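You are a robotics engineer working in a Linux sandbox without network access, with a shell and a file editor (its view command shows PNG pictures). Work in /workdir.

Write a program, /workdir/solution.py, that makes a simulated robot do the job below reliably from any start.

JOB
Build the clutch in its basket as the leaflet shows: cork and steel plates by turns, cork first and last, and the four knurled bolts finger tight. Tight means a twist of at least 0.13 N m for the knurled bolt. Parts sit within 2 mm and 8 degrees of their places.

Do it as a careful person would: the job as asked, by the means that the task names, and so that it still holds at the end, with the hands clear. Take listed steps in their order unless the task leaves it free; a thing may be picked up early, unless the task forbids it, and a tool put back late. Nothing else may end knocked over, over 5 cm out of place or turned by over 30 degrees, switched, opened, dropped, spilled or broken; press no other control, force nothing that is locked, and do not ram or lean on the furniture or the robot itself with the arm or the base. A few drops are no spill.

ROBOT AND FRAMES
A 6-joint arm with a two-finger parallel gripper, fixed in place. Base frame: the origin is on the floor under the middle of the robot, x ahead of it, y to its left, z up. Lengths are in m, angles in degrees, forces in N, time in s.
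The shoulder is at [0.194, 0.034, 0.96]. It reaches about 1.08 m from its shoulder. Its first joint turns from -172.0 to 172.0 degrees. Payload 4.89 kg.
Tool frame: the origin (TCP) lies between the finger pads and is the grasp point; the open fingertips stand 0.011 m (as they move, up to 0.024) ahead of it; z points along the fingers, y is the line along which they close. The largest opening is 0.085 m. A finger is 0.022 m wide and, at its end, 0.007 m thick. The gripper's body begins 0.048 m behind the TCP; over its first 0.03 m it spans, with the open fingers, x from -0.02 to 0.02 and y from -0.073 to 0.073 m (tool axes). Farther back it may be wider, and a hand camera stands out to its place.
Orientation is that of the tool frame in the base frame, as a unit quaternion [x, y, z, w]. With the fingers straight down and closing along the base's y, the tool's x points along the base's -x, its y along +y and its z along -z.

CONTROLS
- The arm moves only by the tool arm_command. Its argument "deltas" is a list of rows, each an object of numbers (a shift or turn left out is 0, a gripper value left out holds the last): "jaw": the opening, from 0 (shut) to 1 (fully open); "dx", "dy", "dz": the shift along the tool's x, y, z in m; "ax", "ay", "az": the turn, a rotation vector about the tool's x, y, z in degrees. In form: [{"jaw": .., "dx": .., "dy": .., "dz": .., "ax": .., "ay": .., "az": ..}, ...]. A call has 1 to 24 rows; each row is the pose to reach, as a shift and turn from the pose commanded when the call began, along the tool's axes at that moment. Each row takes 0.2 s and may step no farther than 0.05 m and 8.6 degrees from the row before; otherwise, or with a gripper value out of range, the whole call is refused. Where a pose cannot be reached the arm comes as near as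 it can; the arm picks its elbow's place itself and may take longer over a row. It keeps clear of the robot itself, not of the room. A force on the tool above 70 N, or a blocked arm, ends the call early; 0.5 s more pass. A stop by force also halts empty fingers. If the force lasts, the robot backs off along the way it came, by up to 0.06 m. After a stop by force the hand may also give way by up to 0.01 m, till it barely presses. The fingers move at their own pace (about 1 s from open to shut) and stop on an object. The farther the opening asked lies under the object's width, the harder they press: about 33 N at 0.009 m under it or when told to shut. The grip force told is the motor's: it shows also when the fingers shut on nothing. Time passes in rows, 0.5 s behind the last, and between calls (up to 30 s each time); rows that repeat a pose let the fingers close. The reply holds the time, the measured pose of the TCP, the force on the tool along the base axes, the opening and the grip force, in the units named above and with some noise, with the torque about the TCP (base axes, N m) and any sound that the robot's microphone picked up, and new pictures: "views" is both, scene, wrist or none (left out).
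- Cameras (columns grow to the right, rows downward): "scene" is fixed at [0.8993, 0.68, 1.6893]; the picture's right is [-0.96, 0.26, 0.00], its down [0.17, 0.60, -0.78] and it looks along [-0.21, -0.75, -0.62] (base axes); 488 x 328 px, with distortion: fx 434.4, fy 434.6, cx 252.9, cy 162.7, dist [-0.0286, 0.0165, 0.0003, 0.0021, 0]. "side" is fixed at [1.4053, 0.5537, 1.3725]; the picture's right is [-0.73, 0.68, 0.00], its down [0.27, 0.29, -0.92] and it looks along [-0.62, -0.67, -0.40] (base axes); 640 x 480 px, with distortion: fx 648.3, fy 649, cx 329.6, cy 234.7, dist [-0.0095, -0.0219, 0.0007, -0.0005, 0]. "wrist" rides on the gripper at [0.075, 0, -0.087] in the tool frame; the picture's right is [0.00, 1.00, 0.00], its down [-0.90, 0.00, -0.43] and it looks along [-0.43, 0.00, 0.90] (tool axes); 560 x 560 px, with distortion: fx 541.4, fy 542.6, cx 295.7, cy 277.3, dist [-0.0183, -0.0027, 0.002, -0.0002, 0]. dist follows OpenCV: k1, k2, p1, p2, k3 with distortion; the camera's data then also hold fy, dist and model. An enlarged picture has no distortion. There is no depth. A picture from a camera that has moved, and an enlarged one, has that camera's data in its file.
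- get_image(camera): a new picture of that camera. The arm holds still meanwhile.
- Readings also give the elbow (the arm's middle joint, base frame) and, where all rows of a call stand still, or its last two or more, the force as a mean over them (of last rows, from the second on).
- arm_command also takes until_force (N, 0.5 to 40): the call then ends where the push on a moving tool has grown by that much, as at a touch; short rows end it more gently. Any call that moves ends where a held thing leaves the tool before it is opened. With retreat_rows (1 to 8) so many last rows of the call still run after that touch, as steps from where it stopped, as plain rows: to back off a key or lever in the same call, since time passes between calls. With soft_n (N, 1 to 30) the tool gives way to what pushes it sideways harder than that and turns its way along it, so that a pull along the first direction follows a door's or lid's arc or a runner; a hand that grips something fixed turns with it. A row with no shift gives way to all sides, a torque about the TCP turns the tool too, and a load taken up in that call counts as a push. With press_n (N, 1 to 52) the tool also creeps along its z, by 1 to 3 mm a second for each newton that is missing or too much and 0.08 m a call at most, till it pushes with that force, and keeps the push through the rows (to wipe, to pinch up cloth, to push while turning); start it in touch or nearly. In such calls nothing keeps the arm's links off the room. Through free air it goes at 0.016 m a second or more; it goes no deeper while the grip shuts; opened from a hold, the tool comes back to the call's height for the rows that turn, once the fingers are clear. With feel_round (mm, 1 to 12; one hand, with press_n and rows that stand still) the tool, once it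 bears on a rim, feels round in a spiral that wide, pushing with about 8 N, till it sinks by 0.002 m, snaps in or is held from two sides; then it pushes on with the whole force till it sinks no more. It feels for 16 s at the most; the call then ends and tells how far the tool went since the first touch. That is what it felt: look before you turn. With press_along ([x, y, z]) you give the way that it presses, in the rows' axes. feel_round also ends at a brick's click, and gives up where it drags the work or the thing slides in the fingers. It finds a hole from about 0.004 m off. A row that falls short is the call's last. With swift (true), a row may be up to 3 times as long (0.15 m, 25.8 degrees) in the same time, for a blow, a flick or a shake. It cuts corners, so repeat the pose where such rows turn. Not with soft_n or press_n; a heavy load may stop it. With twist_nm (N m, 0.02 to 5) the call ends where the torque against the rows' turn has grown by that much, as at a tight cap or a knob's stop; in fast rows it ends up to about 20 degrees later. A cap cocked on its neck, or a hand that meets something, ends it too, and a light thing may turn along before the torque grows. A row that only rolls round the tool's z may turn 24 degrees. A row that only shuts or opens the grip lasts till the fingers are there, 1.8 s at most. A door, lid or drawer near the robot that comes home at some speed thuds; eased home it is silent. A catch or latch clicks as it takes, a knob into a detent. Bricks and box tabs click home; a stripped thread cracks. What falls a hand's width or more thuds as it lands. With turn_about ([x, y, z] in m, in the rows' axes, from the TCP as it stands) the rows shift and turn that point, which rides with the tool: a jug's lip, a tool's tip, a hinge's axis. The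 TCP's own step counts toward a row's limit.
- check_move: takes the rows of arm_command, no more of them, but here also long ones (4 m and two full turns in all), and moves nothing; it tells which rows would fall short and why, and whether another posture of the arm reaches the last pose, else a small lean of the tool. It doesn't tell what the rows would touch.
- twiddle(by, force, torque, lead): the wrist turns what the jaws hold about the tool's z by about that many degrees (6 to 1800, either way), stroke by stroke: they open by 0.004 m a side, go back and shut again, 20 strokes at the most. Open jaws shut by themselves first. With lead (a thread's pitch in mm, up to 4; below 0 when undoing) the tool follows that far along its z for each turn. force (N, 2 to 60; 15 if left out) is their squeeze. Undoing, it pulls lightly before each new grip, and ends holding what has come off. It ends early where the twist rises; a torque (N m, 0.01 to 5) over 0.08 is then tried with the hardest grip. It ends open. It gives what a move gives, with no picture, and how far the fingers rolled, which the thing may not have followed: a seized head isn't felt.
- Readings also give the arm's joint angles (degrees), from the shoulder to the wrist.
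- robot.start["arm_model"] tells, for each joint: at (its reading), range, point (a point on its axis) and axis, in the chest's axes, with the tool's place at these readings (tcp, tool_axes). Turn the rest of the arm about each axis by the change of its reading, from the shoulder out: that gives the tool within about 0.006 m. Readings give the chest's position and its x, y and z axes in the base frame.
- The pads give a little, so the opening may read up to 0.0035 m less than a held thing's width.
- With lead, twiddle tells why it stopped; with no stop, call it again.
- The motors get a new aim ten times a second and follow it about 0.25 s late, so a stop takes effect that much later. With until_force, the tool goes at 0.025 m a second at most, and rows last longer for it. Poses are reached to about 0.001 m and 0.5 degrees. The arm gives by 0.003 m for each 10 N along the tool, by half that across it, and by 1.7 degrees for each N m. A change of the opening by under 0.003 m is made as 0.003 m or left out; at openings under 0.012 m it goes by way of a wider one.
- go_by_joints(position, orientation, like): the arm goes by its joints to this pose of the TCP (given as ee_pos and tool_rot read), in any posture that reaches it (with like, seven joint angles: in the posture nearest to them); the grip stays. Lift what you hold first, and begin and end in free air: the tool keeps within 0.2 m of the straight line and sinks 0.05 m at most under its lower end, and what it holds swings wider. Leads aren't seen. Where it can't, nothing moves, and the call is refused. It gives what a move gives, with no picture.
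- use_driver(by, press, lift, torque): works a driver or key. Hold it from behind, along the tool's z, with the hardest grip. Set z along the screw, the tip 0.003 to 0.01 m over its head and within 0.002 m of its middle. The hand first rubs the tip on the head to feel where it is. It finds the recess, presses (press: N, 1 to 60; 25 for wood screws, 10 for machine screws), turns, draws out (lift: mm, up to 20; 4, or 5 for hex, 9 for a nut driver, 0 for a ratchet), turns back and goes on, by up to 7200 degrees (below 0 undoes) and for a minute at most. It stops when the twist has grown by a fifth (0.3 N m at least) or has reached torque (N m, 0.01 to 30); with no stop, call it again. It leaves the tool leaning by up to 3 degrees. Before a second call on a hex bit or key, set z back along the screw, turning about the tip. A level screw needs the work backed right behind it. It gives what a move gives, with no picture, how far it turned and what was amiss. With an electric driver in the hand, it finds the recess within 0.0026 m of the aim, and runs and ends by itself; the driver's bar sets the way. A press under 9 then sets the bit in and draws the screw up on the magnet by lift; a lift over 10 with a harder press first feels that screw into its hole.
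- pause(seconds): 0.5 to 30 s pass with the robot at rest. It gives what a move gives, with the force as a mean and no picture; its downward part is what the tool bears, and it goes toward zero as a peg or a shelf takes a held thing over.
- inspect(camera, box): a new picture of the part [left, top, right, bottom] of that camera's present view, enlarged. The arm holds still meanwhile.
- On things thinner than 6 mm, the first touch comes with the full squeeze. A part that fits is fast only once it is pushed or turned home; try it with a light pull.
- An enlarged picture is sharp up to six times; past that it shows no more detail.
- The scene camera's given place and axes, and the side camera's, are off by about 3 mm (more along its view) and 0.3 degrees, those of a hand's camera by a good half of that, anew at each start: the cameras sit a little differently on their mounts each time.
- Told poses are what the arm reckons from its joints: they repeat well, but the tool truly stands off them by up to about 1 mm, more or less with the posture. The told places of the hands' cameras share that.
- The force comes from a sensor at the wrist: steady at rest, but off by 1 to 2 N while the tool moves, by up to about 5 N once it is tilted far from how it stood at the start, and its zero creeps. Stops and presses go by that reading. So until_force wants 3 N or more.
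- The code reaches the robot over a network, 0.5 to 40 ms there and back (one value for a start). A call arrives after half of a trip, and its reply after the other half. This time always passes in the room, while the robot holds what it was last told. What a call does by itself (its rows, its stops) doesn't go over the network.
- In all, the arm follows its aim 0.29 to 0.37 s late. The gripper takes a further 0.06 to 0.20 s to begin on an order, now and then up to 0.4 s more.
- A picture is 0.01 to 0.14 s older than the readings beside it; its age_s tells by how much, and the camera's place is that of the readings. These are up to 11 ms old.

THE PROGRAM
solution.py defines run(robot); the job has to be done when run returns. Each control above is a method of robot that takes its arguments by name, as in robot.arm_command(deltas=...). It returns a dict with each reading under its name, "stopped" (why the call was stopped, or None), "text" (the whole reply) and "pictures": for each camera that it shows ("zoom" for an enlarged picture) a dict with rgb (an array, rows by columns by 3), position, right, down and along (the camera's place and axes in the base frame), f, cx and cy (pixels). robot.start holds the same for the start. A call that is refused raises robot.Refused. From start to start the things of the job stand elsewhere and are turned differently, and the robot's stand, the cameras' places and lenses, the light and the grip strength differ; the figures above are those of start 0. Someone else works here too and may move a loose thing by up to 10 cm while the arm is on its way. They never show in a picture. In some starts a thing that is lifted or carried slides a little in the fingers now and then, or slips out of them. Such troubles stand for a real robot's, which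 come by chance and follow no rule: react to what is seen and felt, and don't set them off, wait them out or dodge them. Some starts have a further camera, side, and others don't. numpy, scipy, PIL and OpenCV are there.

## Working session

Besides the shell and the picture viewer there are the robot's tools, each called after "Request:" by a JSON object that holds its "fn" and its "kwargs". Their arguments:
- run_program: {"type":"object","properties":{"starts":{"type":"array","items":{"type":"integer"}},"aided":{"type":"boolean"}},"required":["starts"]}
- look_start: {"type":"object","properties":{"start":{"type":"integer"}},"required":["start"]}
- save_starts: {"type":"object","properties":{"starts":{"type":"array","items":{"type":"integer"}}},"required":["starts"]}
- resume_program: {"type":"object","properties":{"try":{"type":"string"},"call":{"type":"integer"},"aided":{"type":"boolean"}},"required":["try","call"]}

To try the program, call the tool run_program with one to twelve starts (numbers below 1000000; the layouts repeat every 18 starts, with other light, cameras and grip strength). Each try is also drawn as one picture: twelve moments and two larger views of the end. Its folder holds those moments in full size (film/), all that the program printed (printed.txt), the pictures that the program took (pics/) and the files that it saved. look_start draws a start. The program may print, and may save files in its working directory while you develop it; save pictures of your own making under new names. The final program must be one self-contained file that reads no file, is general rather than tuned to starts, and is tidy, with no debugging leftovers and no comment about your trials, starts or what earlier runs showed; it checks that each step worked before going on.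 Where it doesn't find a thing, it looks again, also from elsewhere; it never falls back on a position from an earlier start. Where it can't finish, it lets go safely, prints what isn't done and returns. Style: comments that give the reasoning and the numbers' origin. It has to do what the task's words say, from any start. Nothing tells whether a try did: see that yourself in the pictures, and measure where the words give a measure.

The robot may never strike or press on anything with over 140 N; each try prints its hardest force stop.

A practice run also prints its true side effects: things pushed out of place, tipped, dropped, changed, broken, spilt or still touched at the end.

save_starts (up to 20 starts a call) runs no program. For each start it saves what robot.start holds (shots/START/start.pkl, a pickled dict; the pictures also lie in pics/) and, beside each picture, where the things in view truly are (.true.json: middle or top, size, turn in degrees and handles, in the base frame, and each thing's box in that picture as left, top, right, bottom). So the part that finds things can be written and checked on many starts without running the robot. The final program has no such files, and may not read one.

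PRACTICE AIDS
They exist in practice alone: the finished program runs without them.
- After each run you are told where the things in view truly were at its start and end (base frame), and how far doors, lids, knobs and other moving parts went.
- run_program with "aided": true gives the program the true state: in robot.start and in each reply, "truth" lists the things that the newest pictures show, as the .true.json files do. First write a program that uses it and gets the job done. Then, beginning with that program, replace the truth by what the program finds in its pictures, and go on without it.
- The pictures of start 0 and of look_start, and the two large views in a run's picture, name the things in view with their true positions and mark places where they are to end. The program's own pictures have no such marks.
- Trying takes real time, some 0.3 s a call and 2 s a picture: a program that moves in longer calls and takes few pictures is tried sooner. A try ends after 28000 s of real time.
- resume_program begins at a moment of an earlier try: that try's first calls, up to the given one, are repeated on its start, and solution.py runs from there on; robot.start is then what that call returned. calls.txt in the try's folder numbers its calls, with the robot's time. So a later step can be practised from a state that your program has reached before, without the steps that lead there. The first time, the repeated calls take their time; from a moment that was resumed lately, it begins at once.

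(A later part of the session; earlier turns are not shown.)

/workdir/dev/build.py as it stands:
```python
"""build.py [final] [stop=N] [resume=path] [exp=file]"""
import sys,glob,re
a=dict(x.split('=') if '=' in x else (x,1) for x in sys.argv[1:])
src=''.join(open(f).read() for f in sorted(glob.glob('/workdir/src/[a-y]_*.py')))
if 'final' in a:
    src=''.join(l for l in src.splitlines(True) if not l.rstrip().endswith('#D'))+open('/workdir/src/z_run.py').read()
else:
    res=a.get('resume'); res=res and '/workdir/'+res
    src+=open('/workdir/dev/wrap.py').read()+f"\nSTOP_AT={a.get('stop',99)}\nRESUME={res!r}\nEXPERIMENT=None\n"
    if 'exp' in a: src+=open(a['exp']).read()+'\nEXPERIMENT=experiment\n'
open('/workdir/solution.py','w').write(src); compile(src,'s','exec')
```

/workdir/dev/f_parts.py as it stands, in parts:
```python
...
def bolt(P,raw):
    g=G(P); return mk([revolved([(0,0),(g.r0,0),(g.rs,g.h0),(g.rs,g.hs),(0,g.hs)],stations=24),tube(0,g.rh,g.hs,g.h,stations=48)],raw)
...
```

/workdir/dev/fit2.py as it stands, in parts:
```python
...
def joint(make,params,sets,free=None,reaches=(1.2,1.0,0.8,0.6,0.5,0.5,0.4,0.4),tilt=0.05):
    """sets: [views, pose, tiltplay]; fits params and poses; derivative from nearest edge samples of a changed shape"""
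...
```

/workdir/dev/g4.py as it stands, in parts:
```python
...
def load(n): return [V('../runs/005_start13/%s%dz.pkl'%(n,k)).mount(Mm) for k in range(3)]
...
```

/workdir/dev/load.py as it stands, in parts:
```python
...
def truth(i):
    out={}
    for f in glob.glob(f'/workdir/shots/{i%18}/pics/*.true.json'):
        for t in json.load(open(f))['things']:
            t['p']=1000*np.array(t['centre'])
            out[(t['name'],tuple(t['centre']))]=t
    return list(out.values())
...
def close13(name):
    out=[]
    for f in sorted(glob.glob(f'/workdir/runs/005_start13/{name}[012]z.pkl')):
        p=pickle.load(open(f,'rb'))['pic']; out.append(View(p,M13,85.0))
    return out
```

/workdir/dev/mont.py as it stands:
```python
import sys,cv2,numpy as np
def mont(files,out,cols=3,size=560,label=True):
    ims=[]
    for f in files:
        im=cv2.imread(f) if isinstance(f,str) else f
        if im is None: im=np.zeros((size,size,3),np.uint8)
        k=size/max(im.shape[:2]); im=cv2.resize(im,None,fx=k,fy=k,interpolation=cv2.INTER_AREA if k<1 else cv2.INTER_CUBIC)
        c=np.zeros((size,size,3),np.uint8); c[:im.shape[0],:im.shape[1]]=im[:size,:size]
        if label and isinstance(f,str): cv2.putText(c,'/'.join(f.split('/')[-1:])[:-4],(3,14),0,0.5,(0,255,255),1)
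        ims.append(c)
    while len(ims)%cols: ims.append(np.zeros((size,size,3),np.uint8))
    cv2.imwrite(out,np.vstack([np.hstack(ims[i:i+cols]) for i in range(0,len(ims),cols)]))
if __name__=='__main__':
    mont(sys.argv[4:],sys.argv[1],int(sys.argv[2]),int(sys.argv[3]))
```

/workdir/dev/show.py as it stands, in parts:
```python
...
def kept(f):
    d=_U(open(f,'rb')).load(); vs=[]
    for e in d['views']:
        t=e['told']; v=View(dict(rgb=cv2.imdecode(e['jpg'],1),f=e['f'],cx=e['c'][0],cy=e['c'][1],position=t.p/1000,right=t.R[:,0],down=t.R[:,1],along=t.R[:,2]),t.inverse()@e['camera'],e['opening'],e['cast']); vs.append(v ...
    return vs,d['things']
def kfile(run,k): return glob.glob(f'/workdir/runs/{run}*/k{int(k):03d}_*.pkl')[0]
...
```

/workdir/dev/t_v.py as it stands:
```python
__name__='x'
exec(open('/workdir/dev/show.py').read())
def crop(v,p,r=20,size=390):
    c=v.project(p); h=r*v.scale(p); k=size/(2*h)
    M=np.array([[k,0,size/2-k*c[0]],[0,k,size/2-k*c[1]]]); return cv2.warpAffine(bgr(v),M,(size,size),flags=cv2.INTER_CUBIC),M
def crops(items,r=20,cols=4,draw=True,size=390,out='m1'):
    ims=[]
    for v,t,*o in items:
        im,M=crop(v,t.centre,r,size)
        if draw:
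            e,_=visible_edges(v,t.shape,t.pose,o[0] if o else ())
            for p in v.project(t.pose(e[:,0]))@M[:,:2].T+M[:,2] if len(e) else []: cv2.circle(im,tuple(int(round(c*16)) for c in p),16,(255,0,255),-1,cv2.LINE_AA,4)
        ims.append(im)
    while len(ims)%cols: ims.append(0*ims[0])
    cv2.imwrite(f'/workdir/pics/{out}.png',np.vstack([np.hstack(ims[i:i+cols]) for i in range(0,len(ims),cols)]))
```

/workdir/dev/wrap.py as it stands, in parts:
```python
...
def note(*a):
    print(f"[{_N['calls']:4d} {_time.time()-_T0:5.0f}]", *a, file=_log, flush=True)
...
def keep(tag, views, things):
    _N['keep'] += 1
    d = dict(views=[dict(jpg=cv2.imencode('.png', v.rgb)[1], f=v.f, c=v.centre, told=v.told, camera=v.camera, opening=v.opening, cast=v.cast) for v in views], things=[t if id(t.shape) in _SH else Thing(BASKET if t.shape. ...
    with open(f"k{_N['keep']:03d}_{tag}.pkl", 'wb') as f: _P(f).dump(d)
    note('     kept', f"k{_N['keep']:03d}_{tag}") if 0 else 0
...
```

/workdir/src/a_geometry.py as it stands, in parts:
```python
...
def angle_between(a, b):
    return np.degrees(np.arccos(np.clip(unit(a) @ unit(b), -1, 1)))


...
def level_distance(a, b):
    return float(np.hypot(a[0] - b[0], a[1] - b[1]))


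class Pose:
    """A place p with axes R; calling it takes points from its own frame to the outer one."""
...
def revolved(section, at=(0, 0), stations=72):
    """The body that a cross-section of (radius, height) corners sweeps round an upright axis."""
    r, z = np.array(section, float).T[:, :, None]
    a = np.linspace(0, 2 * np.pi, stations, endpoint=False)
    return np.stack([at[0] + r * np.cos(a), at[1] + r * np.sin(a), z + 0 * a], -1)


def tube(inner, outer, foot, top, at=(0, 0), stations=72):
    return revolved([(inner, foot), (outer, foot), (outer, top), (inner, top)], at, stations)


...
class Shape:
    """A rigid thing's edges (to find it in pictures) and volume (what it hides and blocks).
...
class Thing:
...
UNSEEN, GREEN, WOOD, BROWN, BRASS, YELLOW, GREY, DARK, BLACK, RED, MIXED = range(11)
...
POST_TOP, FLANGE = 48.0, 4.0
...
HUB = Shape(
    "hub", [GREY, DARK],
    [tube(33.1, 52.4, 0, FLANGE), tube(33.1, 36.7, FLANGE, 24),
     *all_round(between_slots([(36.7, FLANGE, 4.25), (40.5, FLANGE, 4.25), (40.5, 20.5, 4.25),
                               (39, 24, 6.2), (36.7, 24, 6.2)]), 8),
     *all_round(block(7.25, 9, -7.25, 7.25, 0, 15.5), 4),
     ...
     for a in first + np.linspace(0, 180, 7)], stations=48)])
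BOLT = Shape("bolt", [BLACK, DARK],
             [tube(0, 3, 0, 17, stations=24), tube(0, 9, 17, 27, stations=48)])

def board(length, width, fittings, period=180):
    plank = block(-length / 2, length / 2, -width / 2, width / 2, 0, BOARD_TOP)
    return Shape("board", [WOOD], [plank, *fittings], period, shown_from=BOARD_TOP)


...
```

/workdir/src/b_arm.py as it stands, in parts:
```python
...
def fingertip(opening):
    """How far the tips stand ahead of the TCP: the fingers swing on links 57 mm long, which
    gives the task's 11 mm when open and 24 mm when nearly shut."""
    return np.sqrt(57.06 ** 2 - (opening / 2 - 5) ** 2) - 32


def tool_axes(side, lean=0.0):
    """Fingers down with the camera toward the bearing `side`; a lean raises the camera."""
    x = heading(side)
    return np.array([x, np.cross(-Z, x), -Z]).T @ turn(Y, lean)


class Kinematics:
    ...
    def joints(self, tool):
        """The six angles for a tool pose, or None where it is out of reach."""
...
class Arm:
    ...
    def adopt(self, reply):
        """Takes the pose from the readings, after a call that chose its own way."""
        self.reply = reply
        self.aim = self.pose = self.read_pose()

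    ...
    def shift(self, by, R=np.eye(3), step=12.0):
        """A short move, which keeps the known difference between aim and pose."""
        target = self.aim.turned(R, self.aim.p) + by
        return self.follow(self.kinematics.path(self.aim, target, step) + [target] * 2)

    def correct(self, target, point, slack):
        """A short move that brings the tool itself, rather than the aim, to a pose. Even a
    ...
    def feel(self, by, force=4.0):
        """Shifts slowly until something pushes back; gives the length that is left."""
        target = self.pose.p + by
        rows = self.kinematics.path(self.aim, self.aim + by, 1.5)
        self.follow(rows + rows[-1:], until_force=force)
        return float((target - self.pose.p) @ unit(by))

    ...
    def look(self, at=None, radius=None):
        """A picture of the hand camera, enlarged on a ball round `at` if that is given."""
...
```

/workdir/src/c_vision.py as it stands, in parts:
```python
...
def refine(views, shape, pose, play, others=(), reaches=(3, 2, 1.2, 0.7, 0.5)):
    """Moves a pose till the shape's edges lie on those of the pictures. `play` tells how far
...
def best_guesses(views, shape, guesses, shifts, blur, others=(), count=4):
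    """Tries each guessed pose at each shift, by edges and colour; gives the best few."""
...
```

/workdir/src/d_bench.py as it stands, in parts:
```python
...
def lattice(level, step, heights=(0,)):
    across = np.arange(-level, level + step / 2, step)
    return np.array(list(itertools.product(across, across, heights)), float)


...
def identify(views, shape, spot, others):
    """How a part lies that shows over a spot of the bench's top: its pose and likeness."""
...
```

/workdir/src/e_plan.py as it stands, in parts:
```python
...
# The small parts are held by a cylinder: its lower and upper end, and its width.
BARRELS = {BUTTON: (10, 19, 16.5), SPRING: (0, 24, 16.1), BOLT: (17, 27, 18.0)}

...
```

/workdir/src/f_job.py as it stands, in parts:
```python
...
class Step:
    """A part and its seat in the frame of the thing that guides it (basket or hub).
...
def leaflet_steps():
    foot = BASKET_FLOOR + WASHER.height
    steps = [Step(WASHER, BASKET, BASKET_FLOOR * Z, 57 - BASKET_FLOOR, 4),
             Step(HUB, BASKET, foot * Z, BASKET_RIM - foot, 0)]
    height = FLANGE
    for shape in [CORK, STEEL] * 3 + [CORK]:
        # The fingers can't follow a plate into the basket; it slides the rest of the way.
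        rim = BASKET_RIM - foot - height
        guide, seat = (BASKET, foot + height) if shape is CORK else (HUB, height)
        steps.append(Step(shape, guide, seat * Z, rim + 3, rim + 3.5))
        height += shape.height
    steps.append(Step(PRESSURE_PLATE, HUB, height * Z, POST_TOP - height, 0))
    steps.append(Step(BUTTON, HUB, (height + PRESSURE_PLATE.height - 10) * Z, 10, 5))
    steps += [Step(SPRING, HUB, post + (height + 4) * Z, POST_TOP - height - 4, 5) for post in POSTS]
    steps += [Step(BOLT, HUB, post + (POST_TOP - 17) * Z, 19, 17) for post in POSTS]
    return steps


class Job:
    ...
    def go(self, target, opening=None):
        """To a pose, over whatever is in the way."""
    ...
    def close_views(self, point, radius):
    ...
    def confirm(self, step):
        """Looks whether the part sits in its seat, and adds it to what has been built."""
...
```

View /workdir/pics/m1.png

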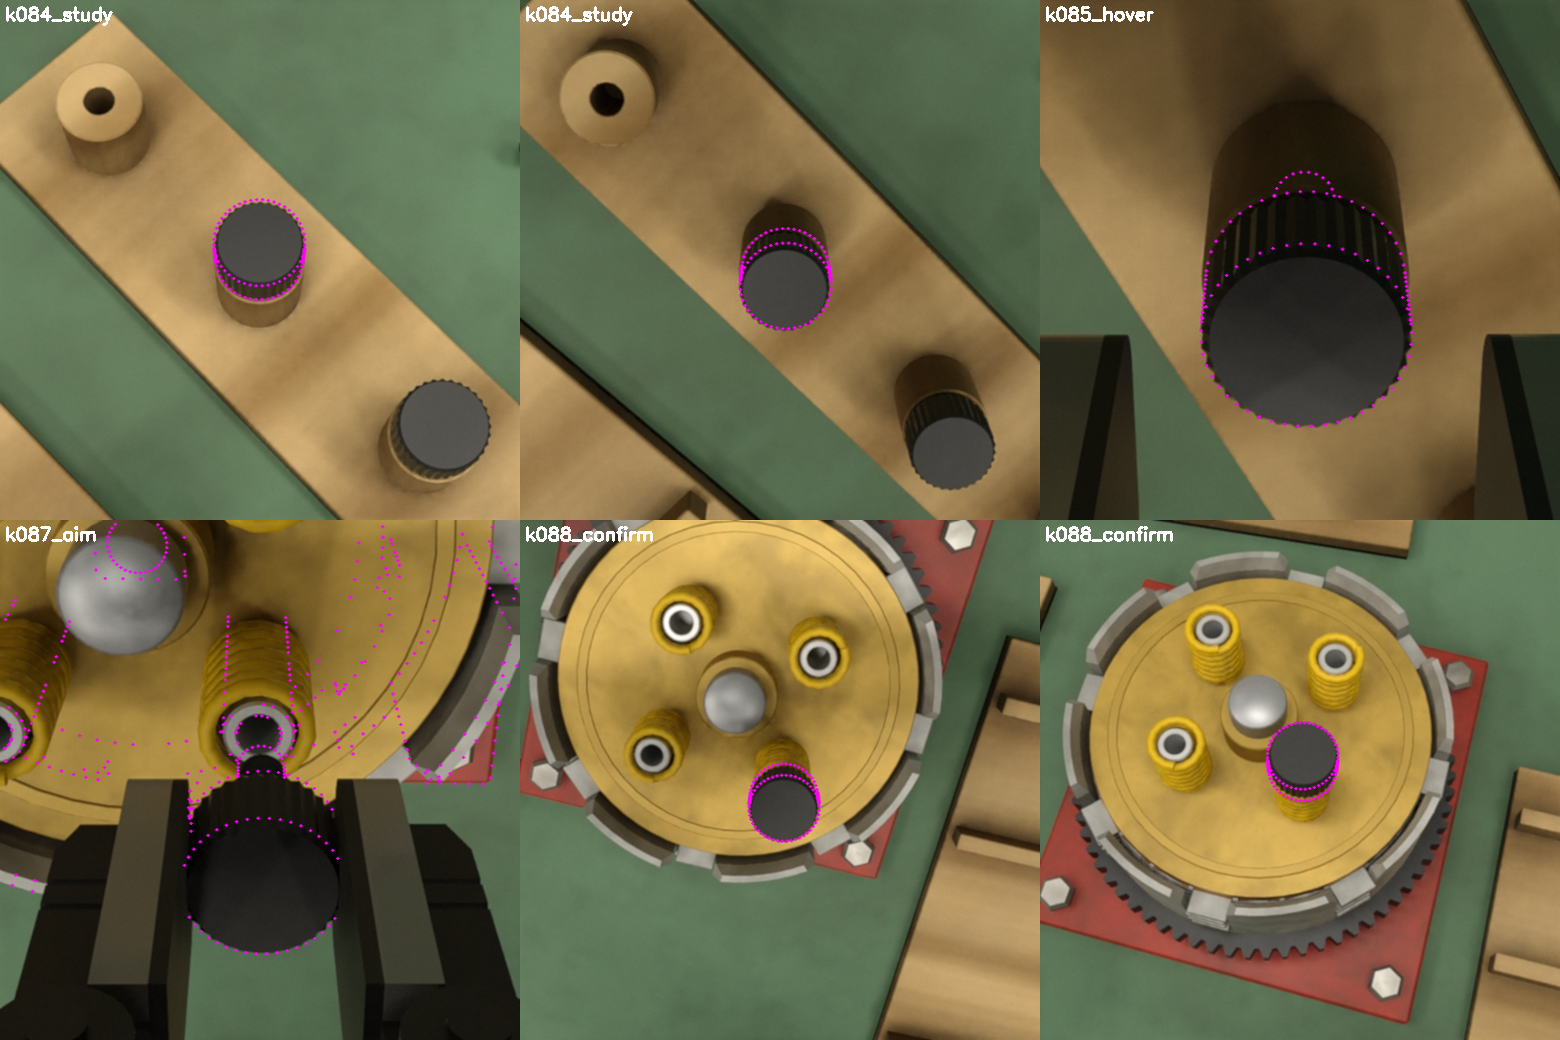

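```bash
cd /workdir && cat dev/fit2.py; python3 - <<'EOF'
exec(open('/workdir/dev/load.py').read())
for i in (13,0,4):
  for t in truth(i):
    if 'bolt' in t['name']: print({k:v for k,v in t.items() if k not in('p','box')})
EOF
ls runs/005_start13 | head -50
```

```text
exec(open('/workdir/dev/t_v.py').read())
def joint(make,params,sets,free=None,reaches=(1.2,1.0,0.8,0.6,0.5,0.5,0.4,0.4),tilt=0.05):
    """sets: [views, pose, tiltplay]; fits params and poses; derivative from nearest edge samples of a changed shape"""
    names=free or list(params); params=dict(params)
    for reach in reaches:
        sh=make(**params); var=[make(**{**params,n:params[n]+0.1}) for n in names]
        K=len(names); H=np.zeros((K+6*len(sets),)*2); g=np.zeros(len(H)); H[:K,:K]=np.eye(K)/1.0**2; tot=[]
        for i,st in enumerate(sets):
            views,pose,tp=st; idx=np.r_[0:K,K+6*i:K+6*i+6]
            H[idx[K:],idx[K:]]+=1/np.array([3,3,3,tp,tp,tp])**2
            for v in views:
                pts,slope,mis,w=edge_terms(v,sh,pose,reach,())
                if not len(pts): continue
                px=v.project(pts); nrm=unit(slope@v.camera.R[:,:2]); D=[]
                for s2 in var:
                    e,_=visible_edges(v,s2,pose,(),most=5000); p2,n2=picture_normals(v,pose,e)
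                    j=cKDTree(pose(e[:,0])).query(pts)[1]
                    d=((p2[j]-px)*unit(n2[j]*np.sign((n2[j]*nrm).sum(1))[:,None]+nrm)).sum(1)/v.scale(pose.p)/0.1
                    D.append(np.where(abs(d)>1.6,0,d))
                J=np.hstack([np.array(D).T,slope,np.radians(np.cross(pts-pose(sh.middle),slope))]); Jw=J.T*w/0.3**2
                H[np.ix_(idx,idx)]+=Jw@J; g[idx]+=Jw@mis; tot.append([w.sum(),(w*mis**2).sum(),len(w)])
        s=np.linalg.solve(H,g)
        for n,d in zip(names,s): params[n]+=d
        for i,st in enumerate(sets):
            d=s[K+6*i:K+6*i+6]; st[1]=st[1].turned(turn(d[3:]),st[1](sh.middle))+d[:3]
    t=np.sum(tot,0); print({k:round(float(v),2) for k,v in params.items()},'w %.2f rms %.3f'%(t[0]/t[2],(t[1]/t[0])**.5))
    for st in sets: print(st[1].p.round(2),round(angle_between(st[1].axis,Z),1),[round(support([v],make(**params),st[1]),2) for v in st[0]])
    return make(**params)
{'name': 'knurled bolt', 'centre': [0.008, -0.721, 0.749], 'size': [0.018, 0.018, 0.027], 'yaw': -7.0, 'tilt': 90, 'foot_top_z': [0.74, 0.758]}
{'name': 'knurled bolt', 'centre': [0.136, -0.811, 0.749], 'size': [0.018, 0.018, 0.027], 'yaw': -135.0, 'tilt': 90, 'foot_top_z': [0.74, 0.758]}
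{'name': 'knurled bolt', 'centre': [0.73, -0.093, 0.749], 'size': [0.018, 0.018, 0.027], 'yaw': -149.0, 'tilt': 90, 'foot_top_z': [0.736, 0.761]}
basket0.pkl
basket0.png
basket0z.pkl
basket0z.png
basket1.pkl
basket1.png
basket1z.pkl
basket1z.png
basket2.pkl
basket2.png
basket2z.pkl
basket2z.png
bolt0.pkl
bolt0.png
bolt0z.pkl
bolt0z.png
bolt1.pkl
bolt1.png
bolt1z.pkl
bolt1z.png
bolt2.pkl
bolt2.png
bolt2z.pkl
bolt2z.png
button0.pkl
button0.png
button0z.pkl
button0z.png
button1.pkl
button1.png
button1z.pkl
button1z.png
button2.pkl
button2.png
button2z.pkl
button2z.png
calls.txt
cork0.pkl
cork0.png
cork0z.pkl
cork0z.png
cork1.pkl
cork1.png
cork1z.pkl
cork1z.png
cork2.pkl
cork2.png
cork2z.pkl
cork2z.png
film
```

```bash
cd /workdir && cat > /tmp/fb.py <<'EOF'
exec(open('/workdir/dev/fit2.py').read())
vs=close13('bolt')
spot=np.array([8,-721,740.])
pose,like=identify(vs,BOLT,spot,[]); print(pose(BOLT.middle),angle_between(pose.axis,Z),like)
def make(r=3,neck=17,top=27,R=9,Rt=9,foot=0):
    return Shape("bolt",[BLACK,DARK],[tube(0,r,foot,neck,stations=24),revolved([(0,neck),(R,neck),(Rt,top),(0,top)],stations=48)])
sets=[[vs,pose,10]]
v2,t2=kept(kfile('022',84)); sets.append([v2+kept(kfile('022',85))[0],t2[0].pose,0.05])
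v3,t3=kept(kfile('022',88)); sets.append([v3,t3[0].pose,0.05])
sh=joint(make,dict(r=3,neck=17,top=27,R=9,Rt=9,foot=0),sets[:1],free=['r','neck','R','Rt','foot'],reaches=(2,1.5,1.2,1,.8,.6,.5,.4))
crops([(v,Thing(sh,s[1])) for s in sets for v in s[0]],r=20)
EOF
python3 /tmp/fb.py
```

```text
[   9.13422364 -719.73452005  749.06216951] 87.28432850602621 0.646463517359739
{'r': 2.9, 'neck': 16.91, 'top': 27.0, 'R': 8.81, 'Rt': 8.99, 'foot': 1.17} w 0.42 rms 0.101
[  22.74 -721.34  749.09] 89.7 [0.43, 0.83, 0.75]
```

View /workdir/pics/m1.png

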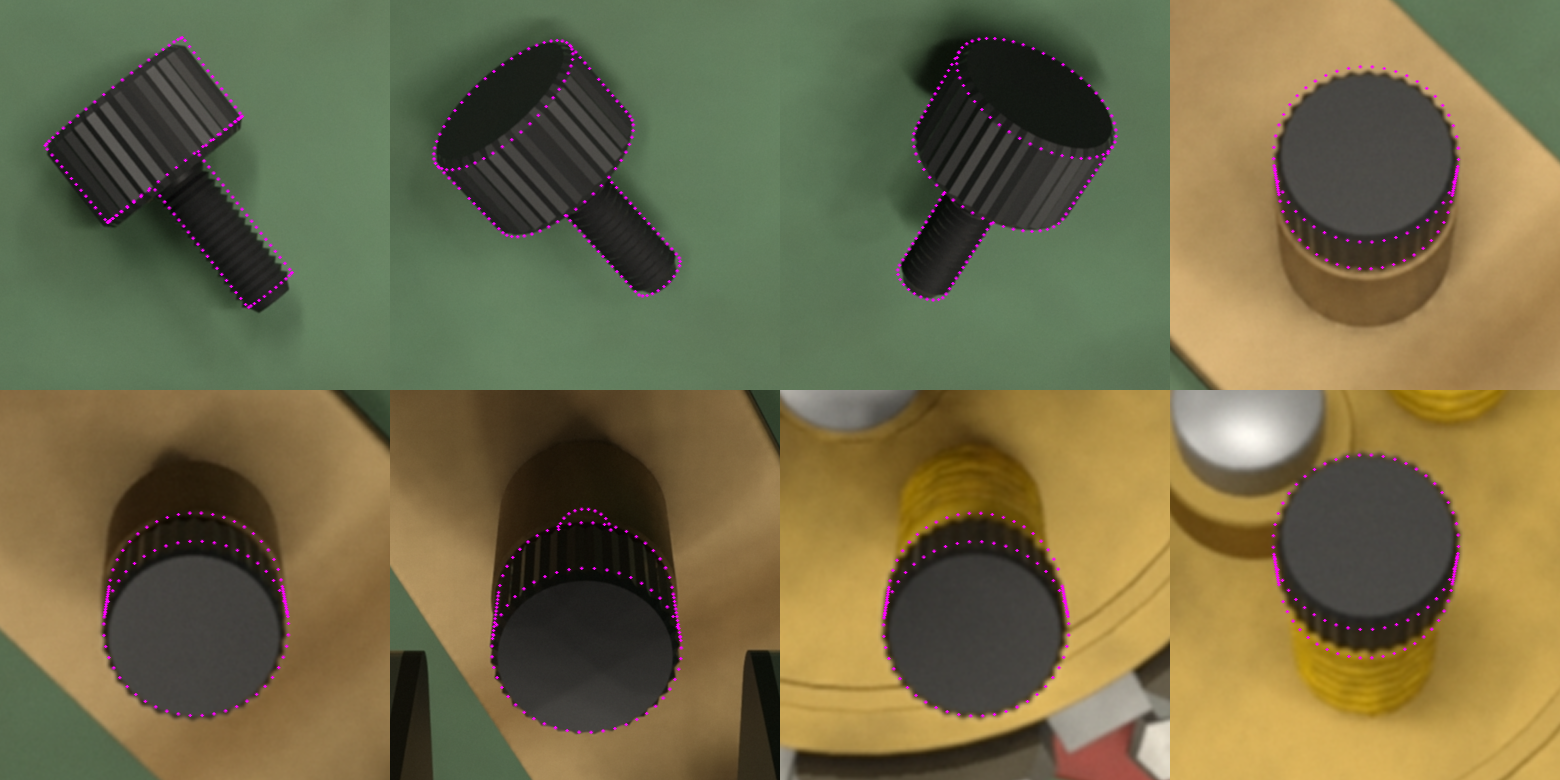

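```bash
cd /workdir && cat > /tmp/fb.py <<'EOF'
exec(open('/workdir/dev/fit2.py').read())
vs=close13('bolt')
spot=np.array([8,-721,740.])
pose,like=identify(vs,BOLT,spot,[]); print(pose(BOLT.middle),angle_between(pose.axis,Z),like)
def make(r=3,rt=2.2,neck=16,top=27,R=9,Rt=8.3,c=0.8,foot=0):
    return Shape("bolt",[BLACK,DARK],[revolved([(0,foot),(rt,foot),(r,foot+1.2),(r,neck),(0,neck)],stations=24),revolved([(0,neck),(Rt,neck),(R,neck+c),(R,top-c),(Rt,top),(0,top)],stations=48)])
sets=[[vs,pose,10]]
v2,t2=kept(kfile('022',84)); sets.append([v2+kept(kfile('022',85))[0],t2[0].pose,0.05])
v3,t3=kept(kfile('022',88)); sets.append([v3,t3[0].pose,0.05])
sh=joint(make,dict(r=3,rt=2.2,neck=16,top=27,R=9,Rt=8.3,c=0.8,foot=0),sets,free=['r','rt','neck','R','Rt','c','foot'],reaches=(1.5,1.2,1,.8,.6,.5,.4,.4))
crops([(v,Thing(sh,s[1])) for s in sets for v in s[0]],r=20)
EOF
python3 /tmp/fb.py
```

```text
[   9.13422364 -719.73452005  749.06216951] 87.28432850602621 0.646463517359739
{'r': 2.92, 'rt': 1.63, 'neck': 15.78, 'top': 27.0, 'R': 8.97, 'Rt': 8.31, 'c': 1.42, 'foot': -0.1} w 0.43 rms 0.125
[  22.38 -721.27  749.18] 90.6 [0.63, 0.86, 0.79]
[  82.76 -687.    751.31] 0.0 [0.88, 0.8, 0.59]
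[ 430.09 -455.44  815.5 ] 0.3 [0.89, 0.85]
```

View /workdir/pics/m1.png

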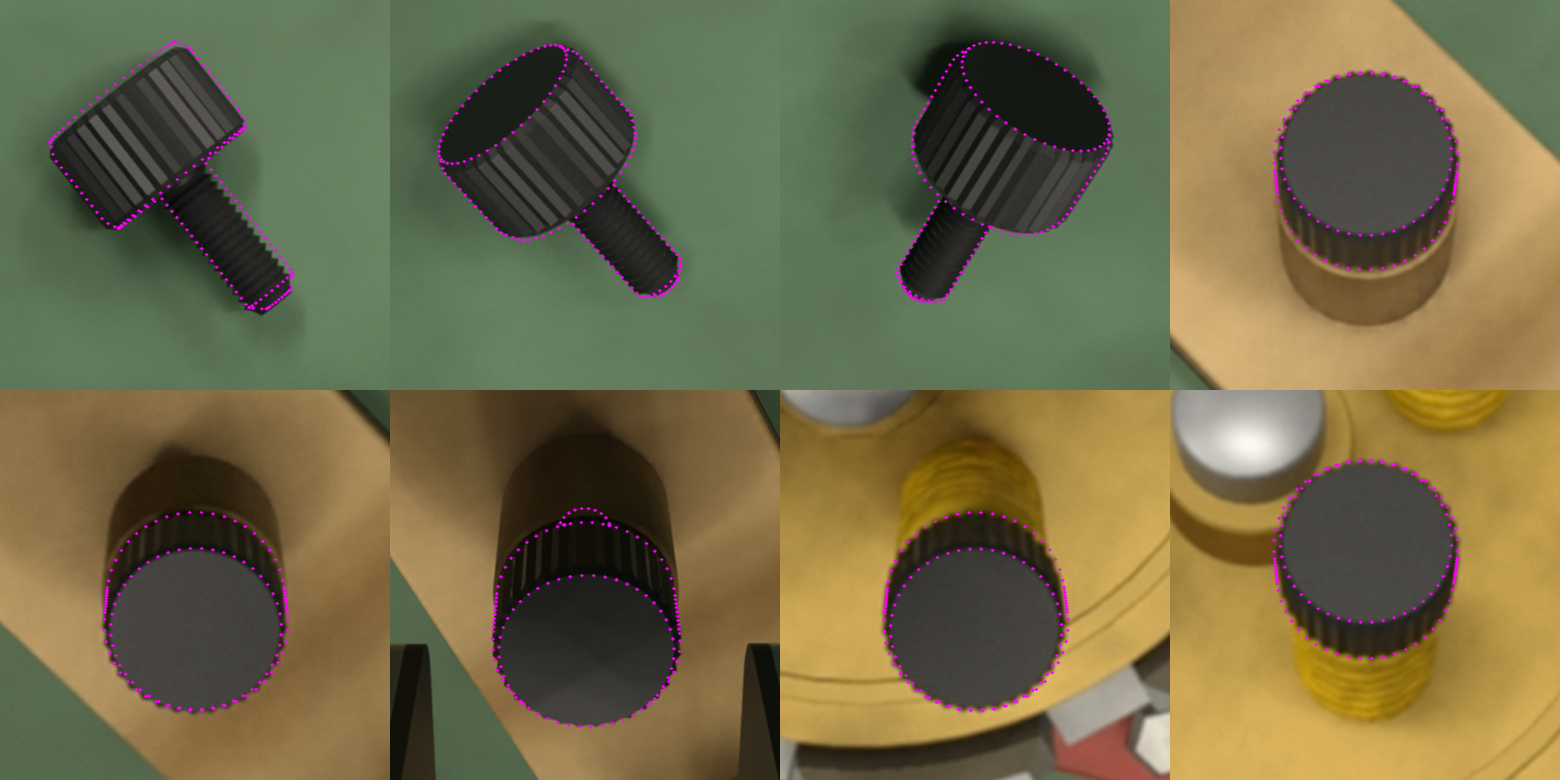

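```bash
cd /workdir && python3 - <<'EOF'
p='src/a_geometry.py'; s=open(p).read()
old=s[s.index('BOLT = Shape('):s.index('def board(')]
new='''SHANK, THREAD = 16.0, 8.0  # the shank drops into a post until this much is left to be screwed in
BOLT = Shape("bolt", [BLACK, DARK],
             [revolved([(0, 0), (1.8, 0), (2.95, 1.2), (2.95, SHANK), (0, SHANK)], stations=24),
              revolved([(0, SHANK), (8.3, SHANK), (9, 17.2), (9, 25.8), (8.3, 27), (0, 27)], stations=48)])


'''
s=s.replace(old,new); open(p,'w').write(s)
p='src/e_plan.py'; s=open(p).read()
s=s.replace("BOLT: (17, 27, 18.0)","BOLT: (16.7, 26.3, 18.0)"); open(p,'w').write(s)
p='src/f_job.py'; s=open(p).read()
s=s.replace("Step(BOLT, HUB, post + (POST_TOP - 17) * Z, 19, 17)","Step(BOLT, HUB, post + (POST_TOP - SHANK + THREAD) * Z, SHANK - THREAD + 2, 2)"); open(p,'w').write(s)
EOF
cat > dev/x_tw.py <<'EOF'
def experiment(job):
    arm=job.arm; step=job.steps[0]; robot=job.robot
    arm.adopt(robot.start); job.load=None
    job.loose=[t for t in job.loose if level_distance(t.centre,[82.7,-687.3])>5]
    job.confirm(step)
    seat=job.seat(step); bolt=job.groups[HUB].pose@job.built[HUB][-1].pose
    k=arm.kinematics
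    tools=[Pose(bolt(Z*(18.5+fingertip(18))),tool_axes(a)) for a in range(0,360,15)]
    tool=min(tools,key=lambda t:abs(k.joints(t)[5]))
    job.go(tool+Z*22,26)
    v=arm.look(bolt(Z*20),35); pose=refine([v],BOLT,bolt,(1,.2,.1,.1),[]); note('hover',(pose.p-bolt.p).round(2)); keep('hover',[v],[Thing(BOLT,pose)])
    tool=tool+(pose.p-bolt.p)
    arm.correct(tool+Z*12,Z*fingertip(18),0.7); note(arm.feel(-Z*12),arm.reply['stopped'])
    for i in range(3):
        r=robot.twiddle(by=1500,force=15,torque=0.2,lead=1.0)
        note(r['text']); note([k for k in r if len(k)<30])
        if r['stopped']: break
    arm.adopt(r); note(arm.aim.p-tool.p)
    v=arm.look(bolt(Z*20),45); keep('hover',[v],[Thing(BOLT,pose)])
    arm.shift(Z*25)
    views=job.close_views(bolt(Z*20),50)
    pose,=best_guesses(views,BOLT,[bolt],lattice(0,1,np.arange(-10,1,.5)),0.6,count=1)
    pose=refine(views,BOLT,pose,(1,2,2,2),[]); note('after',(pose.p-bolt.p).round(2)); keep('after',views,[Thing(BOLT,pose)])
EOF
python3 dev/build.py resume=runs/016_start13/cp0397.pkl exp=dev/x_tw.py; tail -12 runs/022_start13/calls.txt | cut -c1-150
```

```text
408 613.8 s arm_command
409 613.8 s inspect
410 615.2 s arm_command
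411 615.2 s inspect
412 616.7 s arm_command
413 619.4 s arm_command
414 620.9 s arm_command
415 622.6 s arm_command
416 624.2 s arm_command
417 624.2 s inspect
418 626.4 s arm_command
419 626.4 s inspect
```

Request:
{"fn": "resume_program", "kwargs": {"try": "022_start13", "call": 419}}

```text
start 13: the program ran to its end; ended at 817 s after 18 calls; force stops 0; side effects: none; picture: runs/023_start13/film.png
truly, at the start (base frame, m): thrust washer middle [0.659, -0.415, 0.759], turned -130.0 degrees; clutch hub middle [0.363, -0.348, 0.764], turned 75.0 degrees; pressure plate middle [0.297, -0.682, 0.759], turned -49.0 degrees; cork plate middle [0.589, -0.136, 0.759], turned -135.0 degrees; steel plate middle [0.232, -0.454, 0.759], turned -134.0 degrees; cork plate middle [0.483, -0.242, 0.759], turned -135.0 degrees; steel plate middle [0.128, -0.561, 0.759], turned -134.0 degrees; cork plate middle [0.691, -0.238, 0.759], turned -135.0 degrees; steel plate middle [0.336, -0.554, 0.759], turned -134.0 degrees; cork plate middle [0.585, -0.344, 0.759], turned -135.0 degrees; thrust button middle [0.343, -0.562, 0.758], turned 63.0 degrees; clutch spring middle [0.45, -0.158, 0.752], turned -178.0 degrees; clutch spring middle [0.736, -0.066, 0.76], turned -150.0 degrees; clutch spring middle [0.643, 0.045, 0.752], turned -41.0 degrees; clutch spring middle [0.698, -0.028, 0.748], turned 34.0 degrees; knurled bolt middle [0.008, -0.721, 0.749], turned -7.0 degrees
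truly, at the end (base frame, m): clutch hub middle [0.456, -0.456, 0.8], turned 45.0 degrees; pressure plate middle [0.456, -0.456, 0.806], turned -45.0 degrees; cork plate middle [0.456, -0.456, 0.796], turned -135.0 degrees; cork plate middle [0.456, -0.456, 0.786], turned -135.0 degrees; steel plate middle [0.456, -0.456, 0.789], turned -45.0 degrees; cork plate middle [0.456, -0.456, 0.781], turned -135.0 degrees; steel plate middle [0.456, -0.456, 0.784], turned -135.0 degrees; cork plate middle [0.456, -0.456, 0.791], turned -135.0 degrees; thrust button middle [0.456, -0.455, 0.813], turned 53.0 degrees; clutch spring middle [0.431, -0.456, 0.814], turned 135.0 degrees; clutch spring middle [0.482, -0.457, 0.814], turned 151.0 degrees; clutch spring middle [0.455, -0.482, 0.814], turned -92.0 degrees; clutch spring middle [0.456, -0.431, 0.814], turned -149.0 degrees; knurled bolt middle [0.008, -0.721, 0.749], turned -7.0 degrees; knurled bolt middle [0.047, -0.652, 0.765], turned -136.0 degrees; knurled bolt middle [0.43, -0.456, 0.823], turned -108.0 degrees
steps left 4 clock 816.7
```

```bash
cd /workdir && cat runs/023_start13/log.txt | cut -c1-1200; tail -19 runs/023_start13/calls.txt
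```

```text
[ 401    69]   confirm 0.93 [-0.07 -0.01  0.38] [0.1 0.2 0. ]
[ 404    75] hover [ 0.32  0.19 -0.02]
[ 406    80] 2.0664055568886397e-05 None
[ 407   481] clock: 704.5
ee_pos: [0.4295, -0.4556, 0.8564]
tool_rot: [0.942, -0.336, -0.005, 0.003]
contact_force: [0.0, -0.3, 0.5]
mean force: [0.23, -0.15, 0.45]
wrist_torque: [0.0, 0.0, -0.01]
gripper_width: 0.0277
grasp_force: 0.0
joint angles: [-63.9, 23.7, 0.0, 106.0, 129.5, 90.6, 155.3]
elbow: [0.1409, -0.15, 1.3489]
chest position: [-0.0002, -0.0, 0.9599]
chest axes: [[1.0, 0.0, 0.0], [0.0, 1.0, 0.0], [0.0, 0.0, 1.0]]
fingers rolled: 1060.0
strokes: 7
[ 407   481] ['stopped', 'text', 'clock', 'ee_pos', 'tool_rot', 'contact_force', 'mean force', 'wrist_torque', 'gripper_width', 'grasp_force', 'joint angles', 'elbow', 'chest position', 'chest axes', 'fingers rolled', 'strokes', 'pictures']
[ 408   898] clock: 766.1
ee_pos: [0.4294, -0.4554, 0.8549]
tool_rot: [0.943, -0.333, -0.002, -0.009]
contact_force: [-0.5, -0.5, 0.6]
mean force: [-0.28, -0.36, 0.49]
wrist_torque: [0.03, -0.07, -0.02]
gripper_width: 0.0277
grasp_force: 0.1
joint angles: [-64.4, 23.9, 0.0, 105.8, 128.8, 89.4, 154.5]
elbow: [0.1409, -0.152, 1.3488]
chest position: [-0.0002, -0.0, 0.9599]
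chest axes: [[1.0, 0.0, 0.0], [0.0, 1.0, 0.0], [0.0, 0.0, 1.0]]
fingers rolled: 900.0
strokes: 6
[ 408   898] ['stopped', 'text', 'clock', 'ee_pos', 'tool_rot', 'contact_force', 'mean force', 'wrist_torque', 'gripper_width', 'grasp_force', 'joint angles', 'elbow', 'chest position', 'chest axes', 'fingers rolled', 'strokes', 'pictures']
[ 409  1200]   STOPPED twiddle the twist at the wrist rose to the torque asked for
[ 409  1200] clock: 810.7
ee_pos: [0.4301, -0.4557, 0.855]
tool_rot: [0.802, 0.597, 0.005, -0.006]
contact_force: [-0.4, -0.7, 0.6]
mean force: [-0.34, -0.75, 0.87]
wrist_torque: [0.05, -0.06, -0.03]
gripper_width: 0.0277
grasp_force: 0.1
joint angles: [-64.3, 23.9, 0.0, 105.7, 128.9, 89.5, 42.4]
elbow: [0.1411, -0.152, 1.3482]
chest position: [-0.0002, -0.0, 0.9599]
chest axes: [[1.0, 0.0, 0.0], [0.0, 1.0, 0.0], [0.0, 0.0, 1.0]]
fingers rolled: 181.0
strokes: 5
stopped: the twist at the wrist rose to the torque asked for
[ 409  1200] ['stopped', 'text', 'clock', 'ee_pos', 'tool_rot', 'contact_force', 'mean force', 'wrist_torque', 'gripper_width', 'grasp_force', 'joint angles', 'elbow', 'chest position', 'chest axes', 'fingers rolled', 'strokes', 'pictures']
[ 409  1200] [-0.33673035 -0.28647989 -3.90314253]
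[ 415  1209] after [ 0.52  0.07 -5.72]
419 626.4 s inspect
420 627.8 s arm_command
421 627.9 s inspect
422 630.0 s arm_command
423 630.0 s inspect
424 635.1 s arm_command
425 636.0 s arm_command
426 636.0 s inspect
427 637.4 s arm_command
428 639.9 s arm_command
429 704.5 s twiddle
430 766.1 s twiddle
431 810.7 s twiddle
432 810.8 s inspect
433 812.5 s arm_command
434 814.1 s arm_command
435 814.1 s inspect
436 816.7 s arm_command
437 816.7 s inspect
```

```bash
cd /workdir && python3 dev/show.py 023 85 86 87 && python3 -c "
import pickle; s=pickle.load(open('shots/13/start.pkl','rb')); print(s['arm_model']['range'])"
```

```text
[[-170.0, 170.0], [-95.0, 112.0], [0.0, 0.0], [2.0, 164.0], [-66.0, 273.0], [-170.0, 170.0], [-175.0, 175.0]]
```

View /workdir/pics/m1.png

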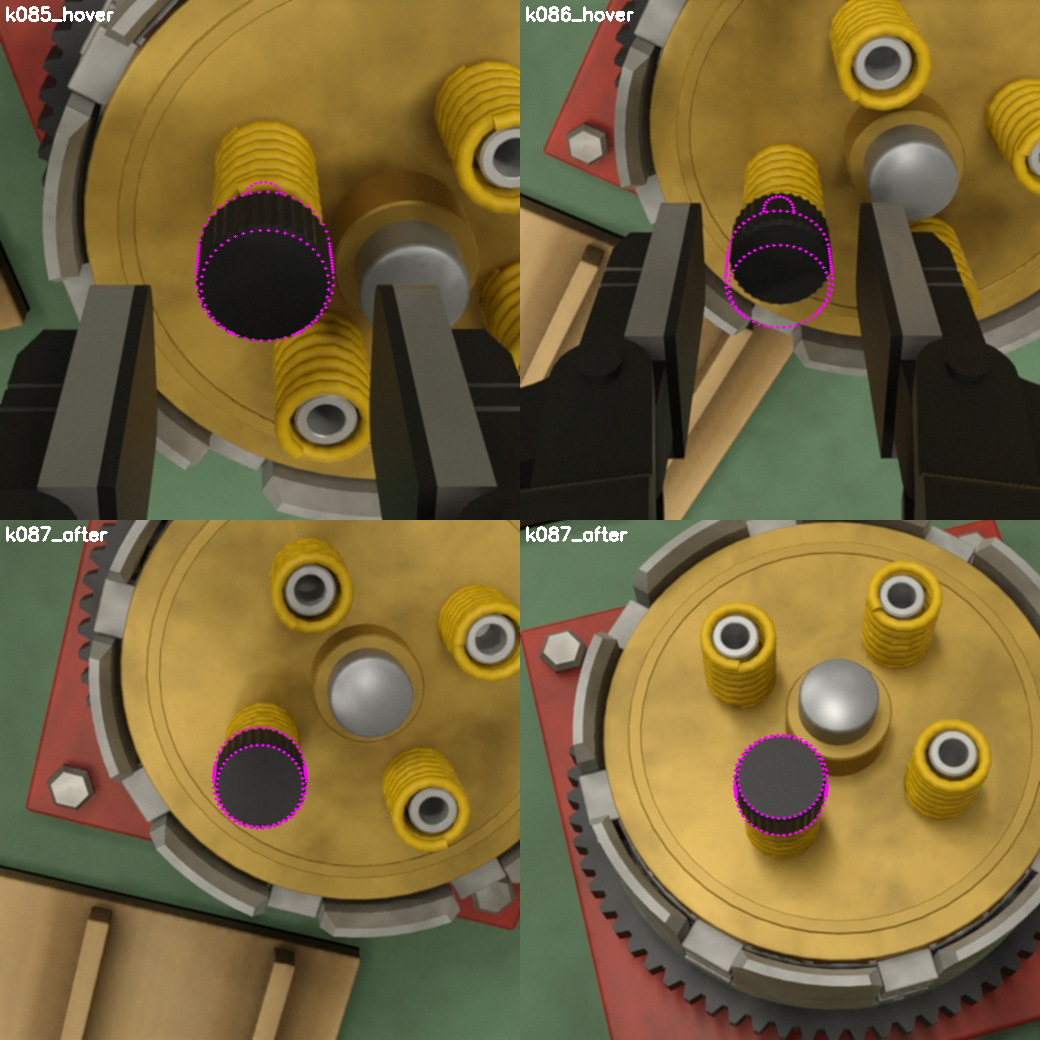

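View /workdir/runs/023_start13/film.png

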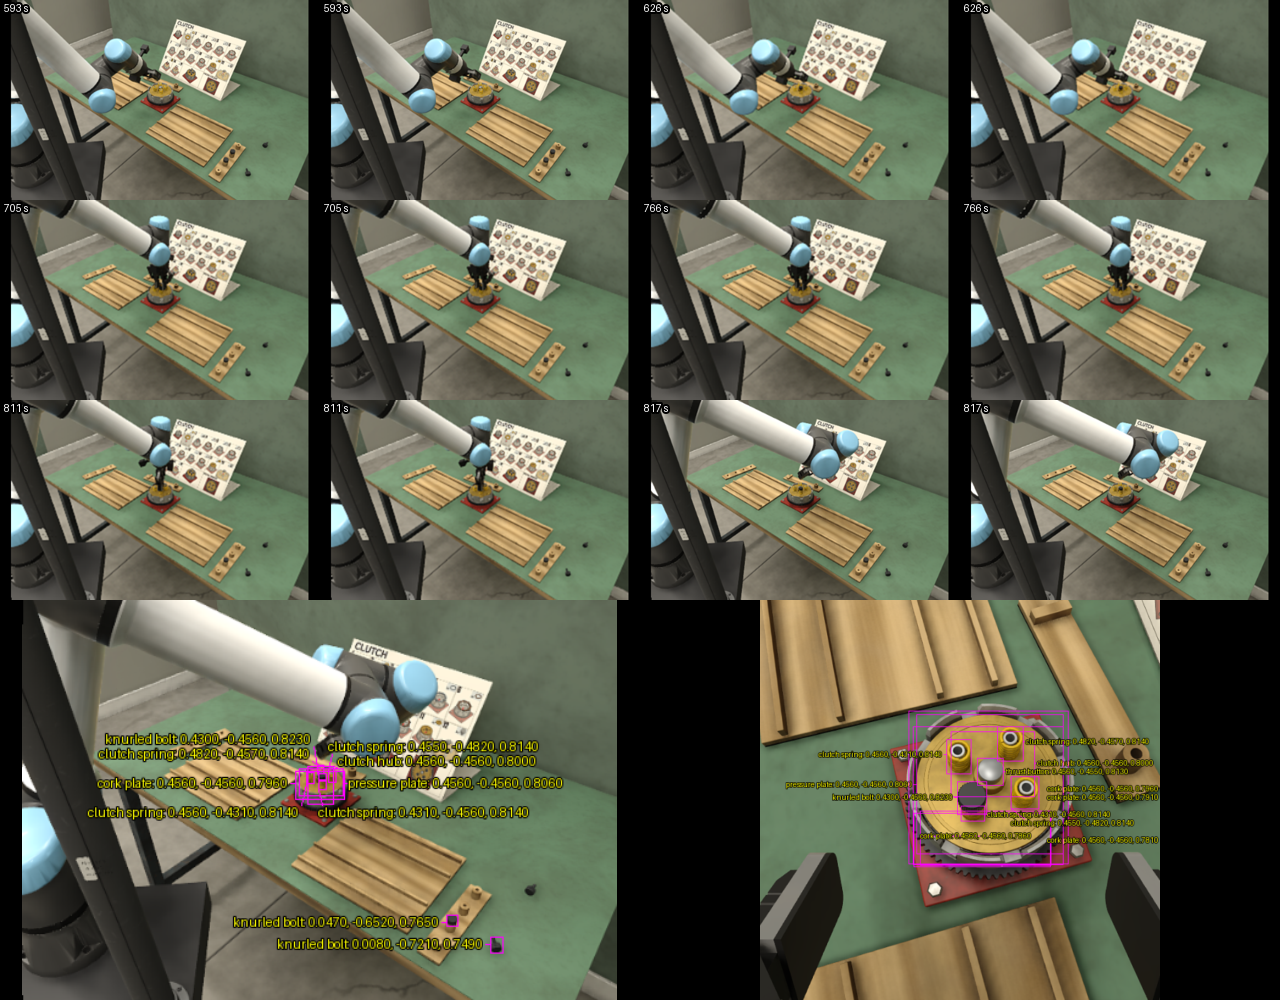

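```bash
cd /workdir && ls runs/023_start13/film; python3 - <<'EOF'
import json,glob
d=json.load(open(glob.glob('/workdir/shots/13/pics/*scene.true.json')[0])); print(d.keys()); 
for k in d:
    if k!='things': print(k,str(d[k])[:600])
EOF
```

```text
00_593s.png
01_593s.png
02_626s.png
03_626s.png
04_705s.png
05_705s.png
06_766s.png
07_766s.png
08_811s.png
09_811s.png
10_817s.png
11_817s.png
dict_keys(['time_s', 'things'])
time_s 0.0
```

```bash
cd /workdir && ls runs/00[2-9]_start13/ | grep -i -E "leaf|^runs" ; ls pics | head -50; ls runs/003_start13/pics runs/004_start13/pics | head -40
```

```text
runs/002_start13/:
runs/003_start13/:
runs/004_start13/:
leaf.pkl
leaf.png
leaf0.pkl
leaf0.png
leaf1.pkl
leaf1.png
leaf2.pkl
leaf2.png
leaf3.pkl
leaf3.png
leaf4.pkl
leaf4.png
leaf5.pkl
leaf5.png
leaf6.pkl
leaf6.png
leaf7.pkl
leaf7.png
leaf8.pkl
leaf8.png
runs/005_start13/:
runs/006_start13/:
runs/007_start13/:
runs/008_start13/:
runs/009_start13/:
all_scene_a.png
all_scene_b.png
all_wrist.png
leaf_a.png
m1.png
m2.png
m3.png
runs/003_start13/pics:
000_scene.json
000_scene.png
000_side.json
000_side.png
000_wrist.json
000_wrist.png
001_zoom.json
001_zoom.png

runs/004_start13/pics:
000_scene.json
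000_scene.png
000_side.json
000_side.png
000_wrist.json
000_wrist.png
002_wrist.json
002_wrist.png
003_zoom.json
003_zoom.png
004_zoom.json
004_zoom.png
005_zoom.json
005_zoom.png
006_zoom.json
006_zoom.png
007_zoom.json
007_zoom.png
008_zoom.json
008_zoom.png
009_zoom.json
009_zoom.png
010_zoom.json
010_zoom.png
011_zoom.json
011_zoom.png
```

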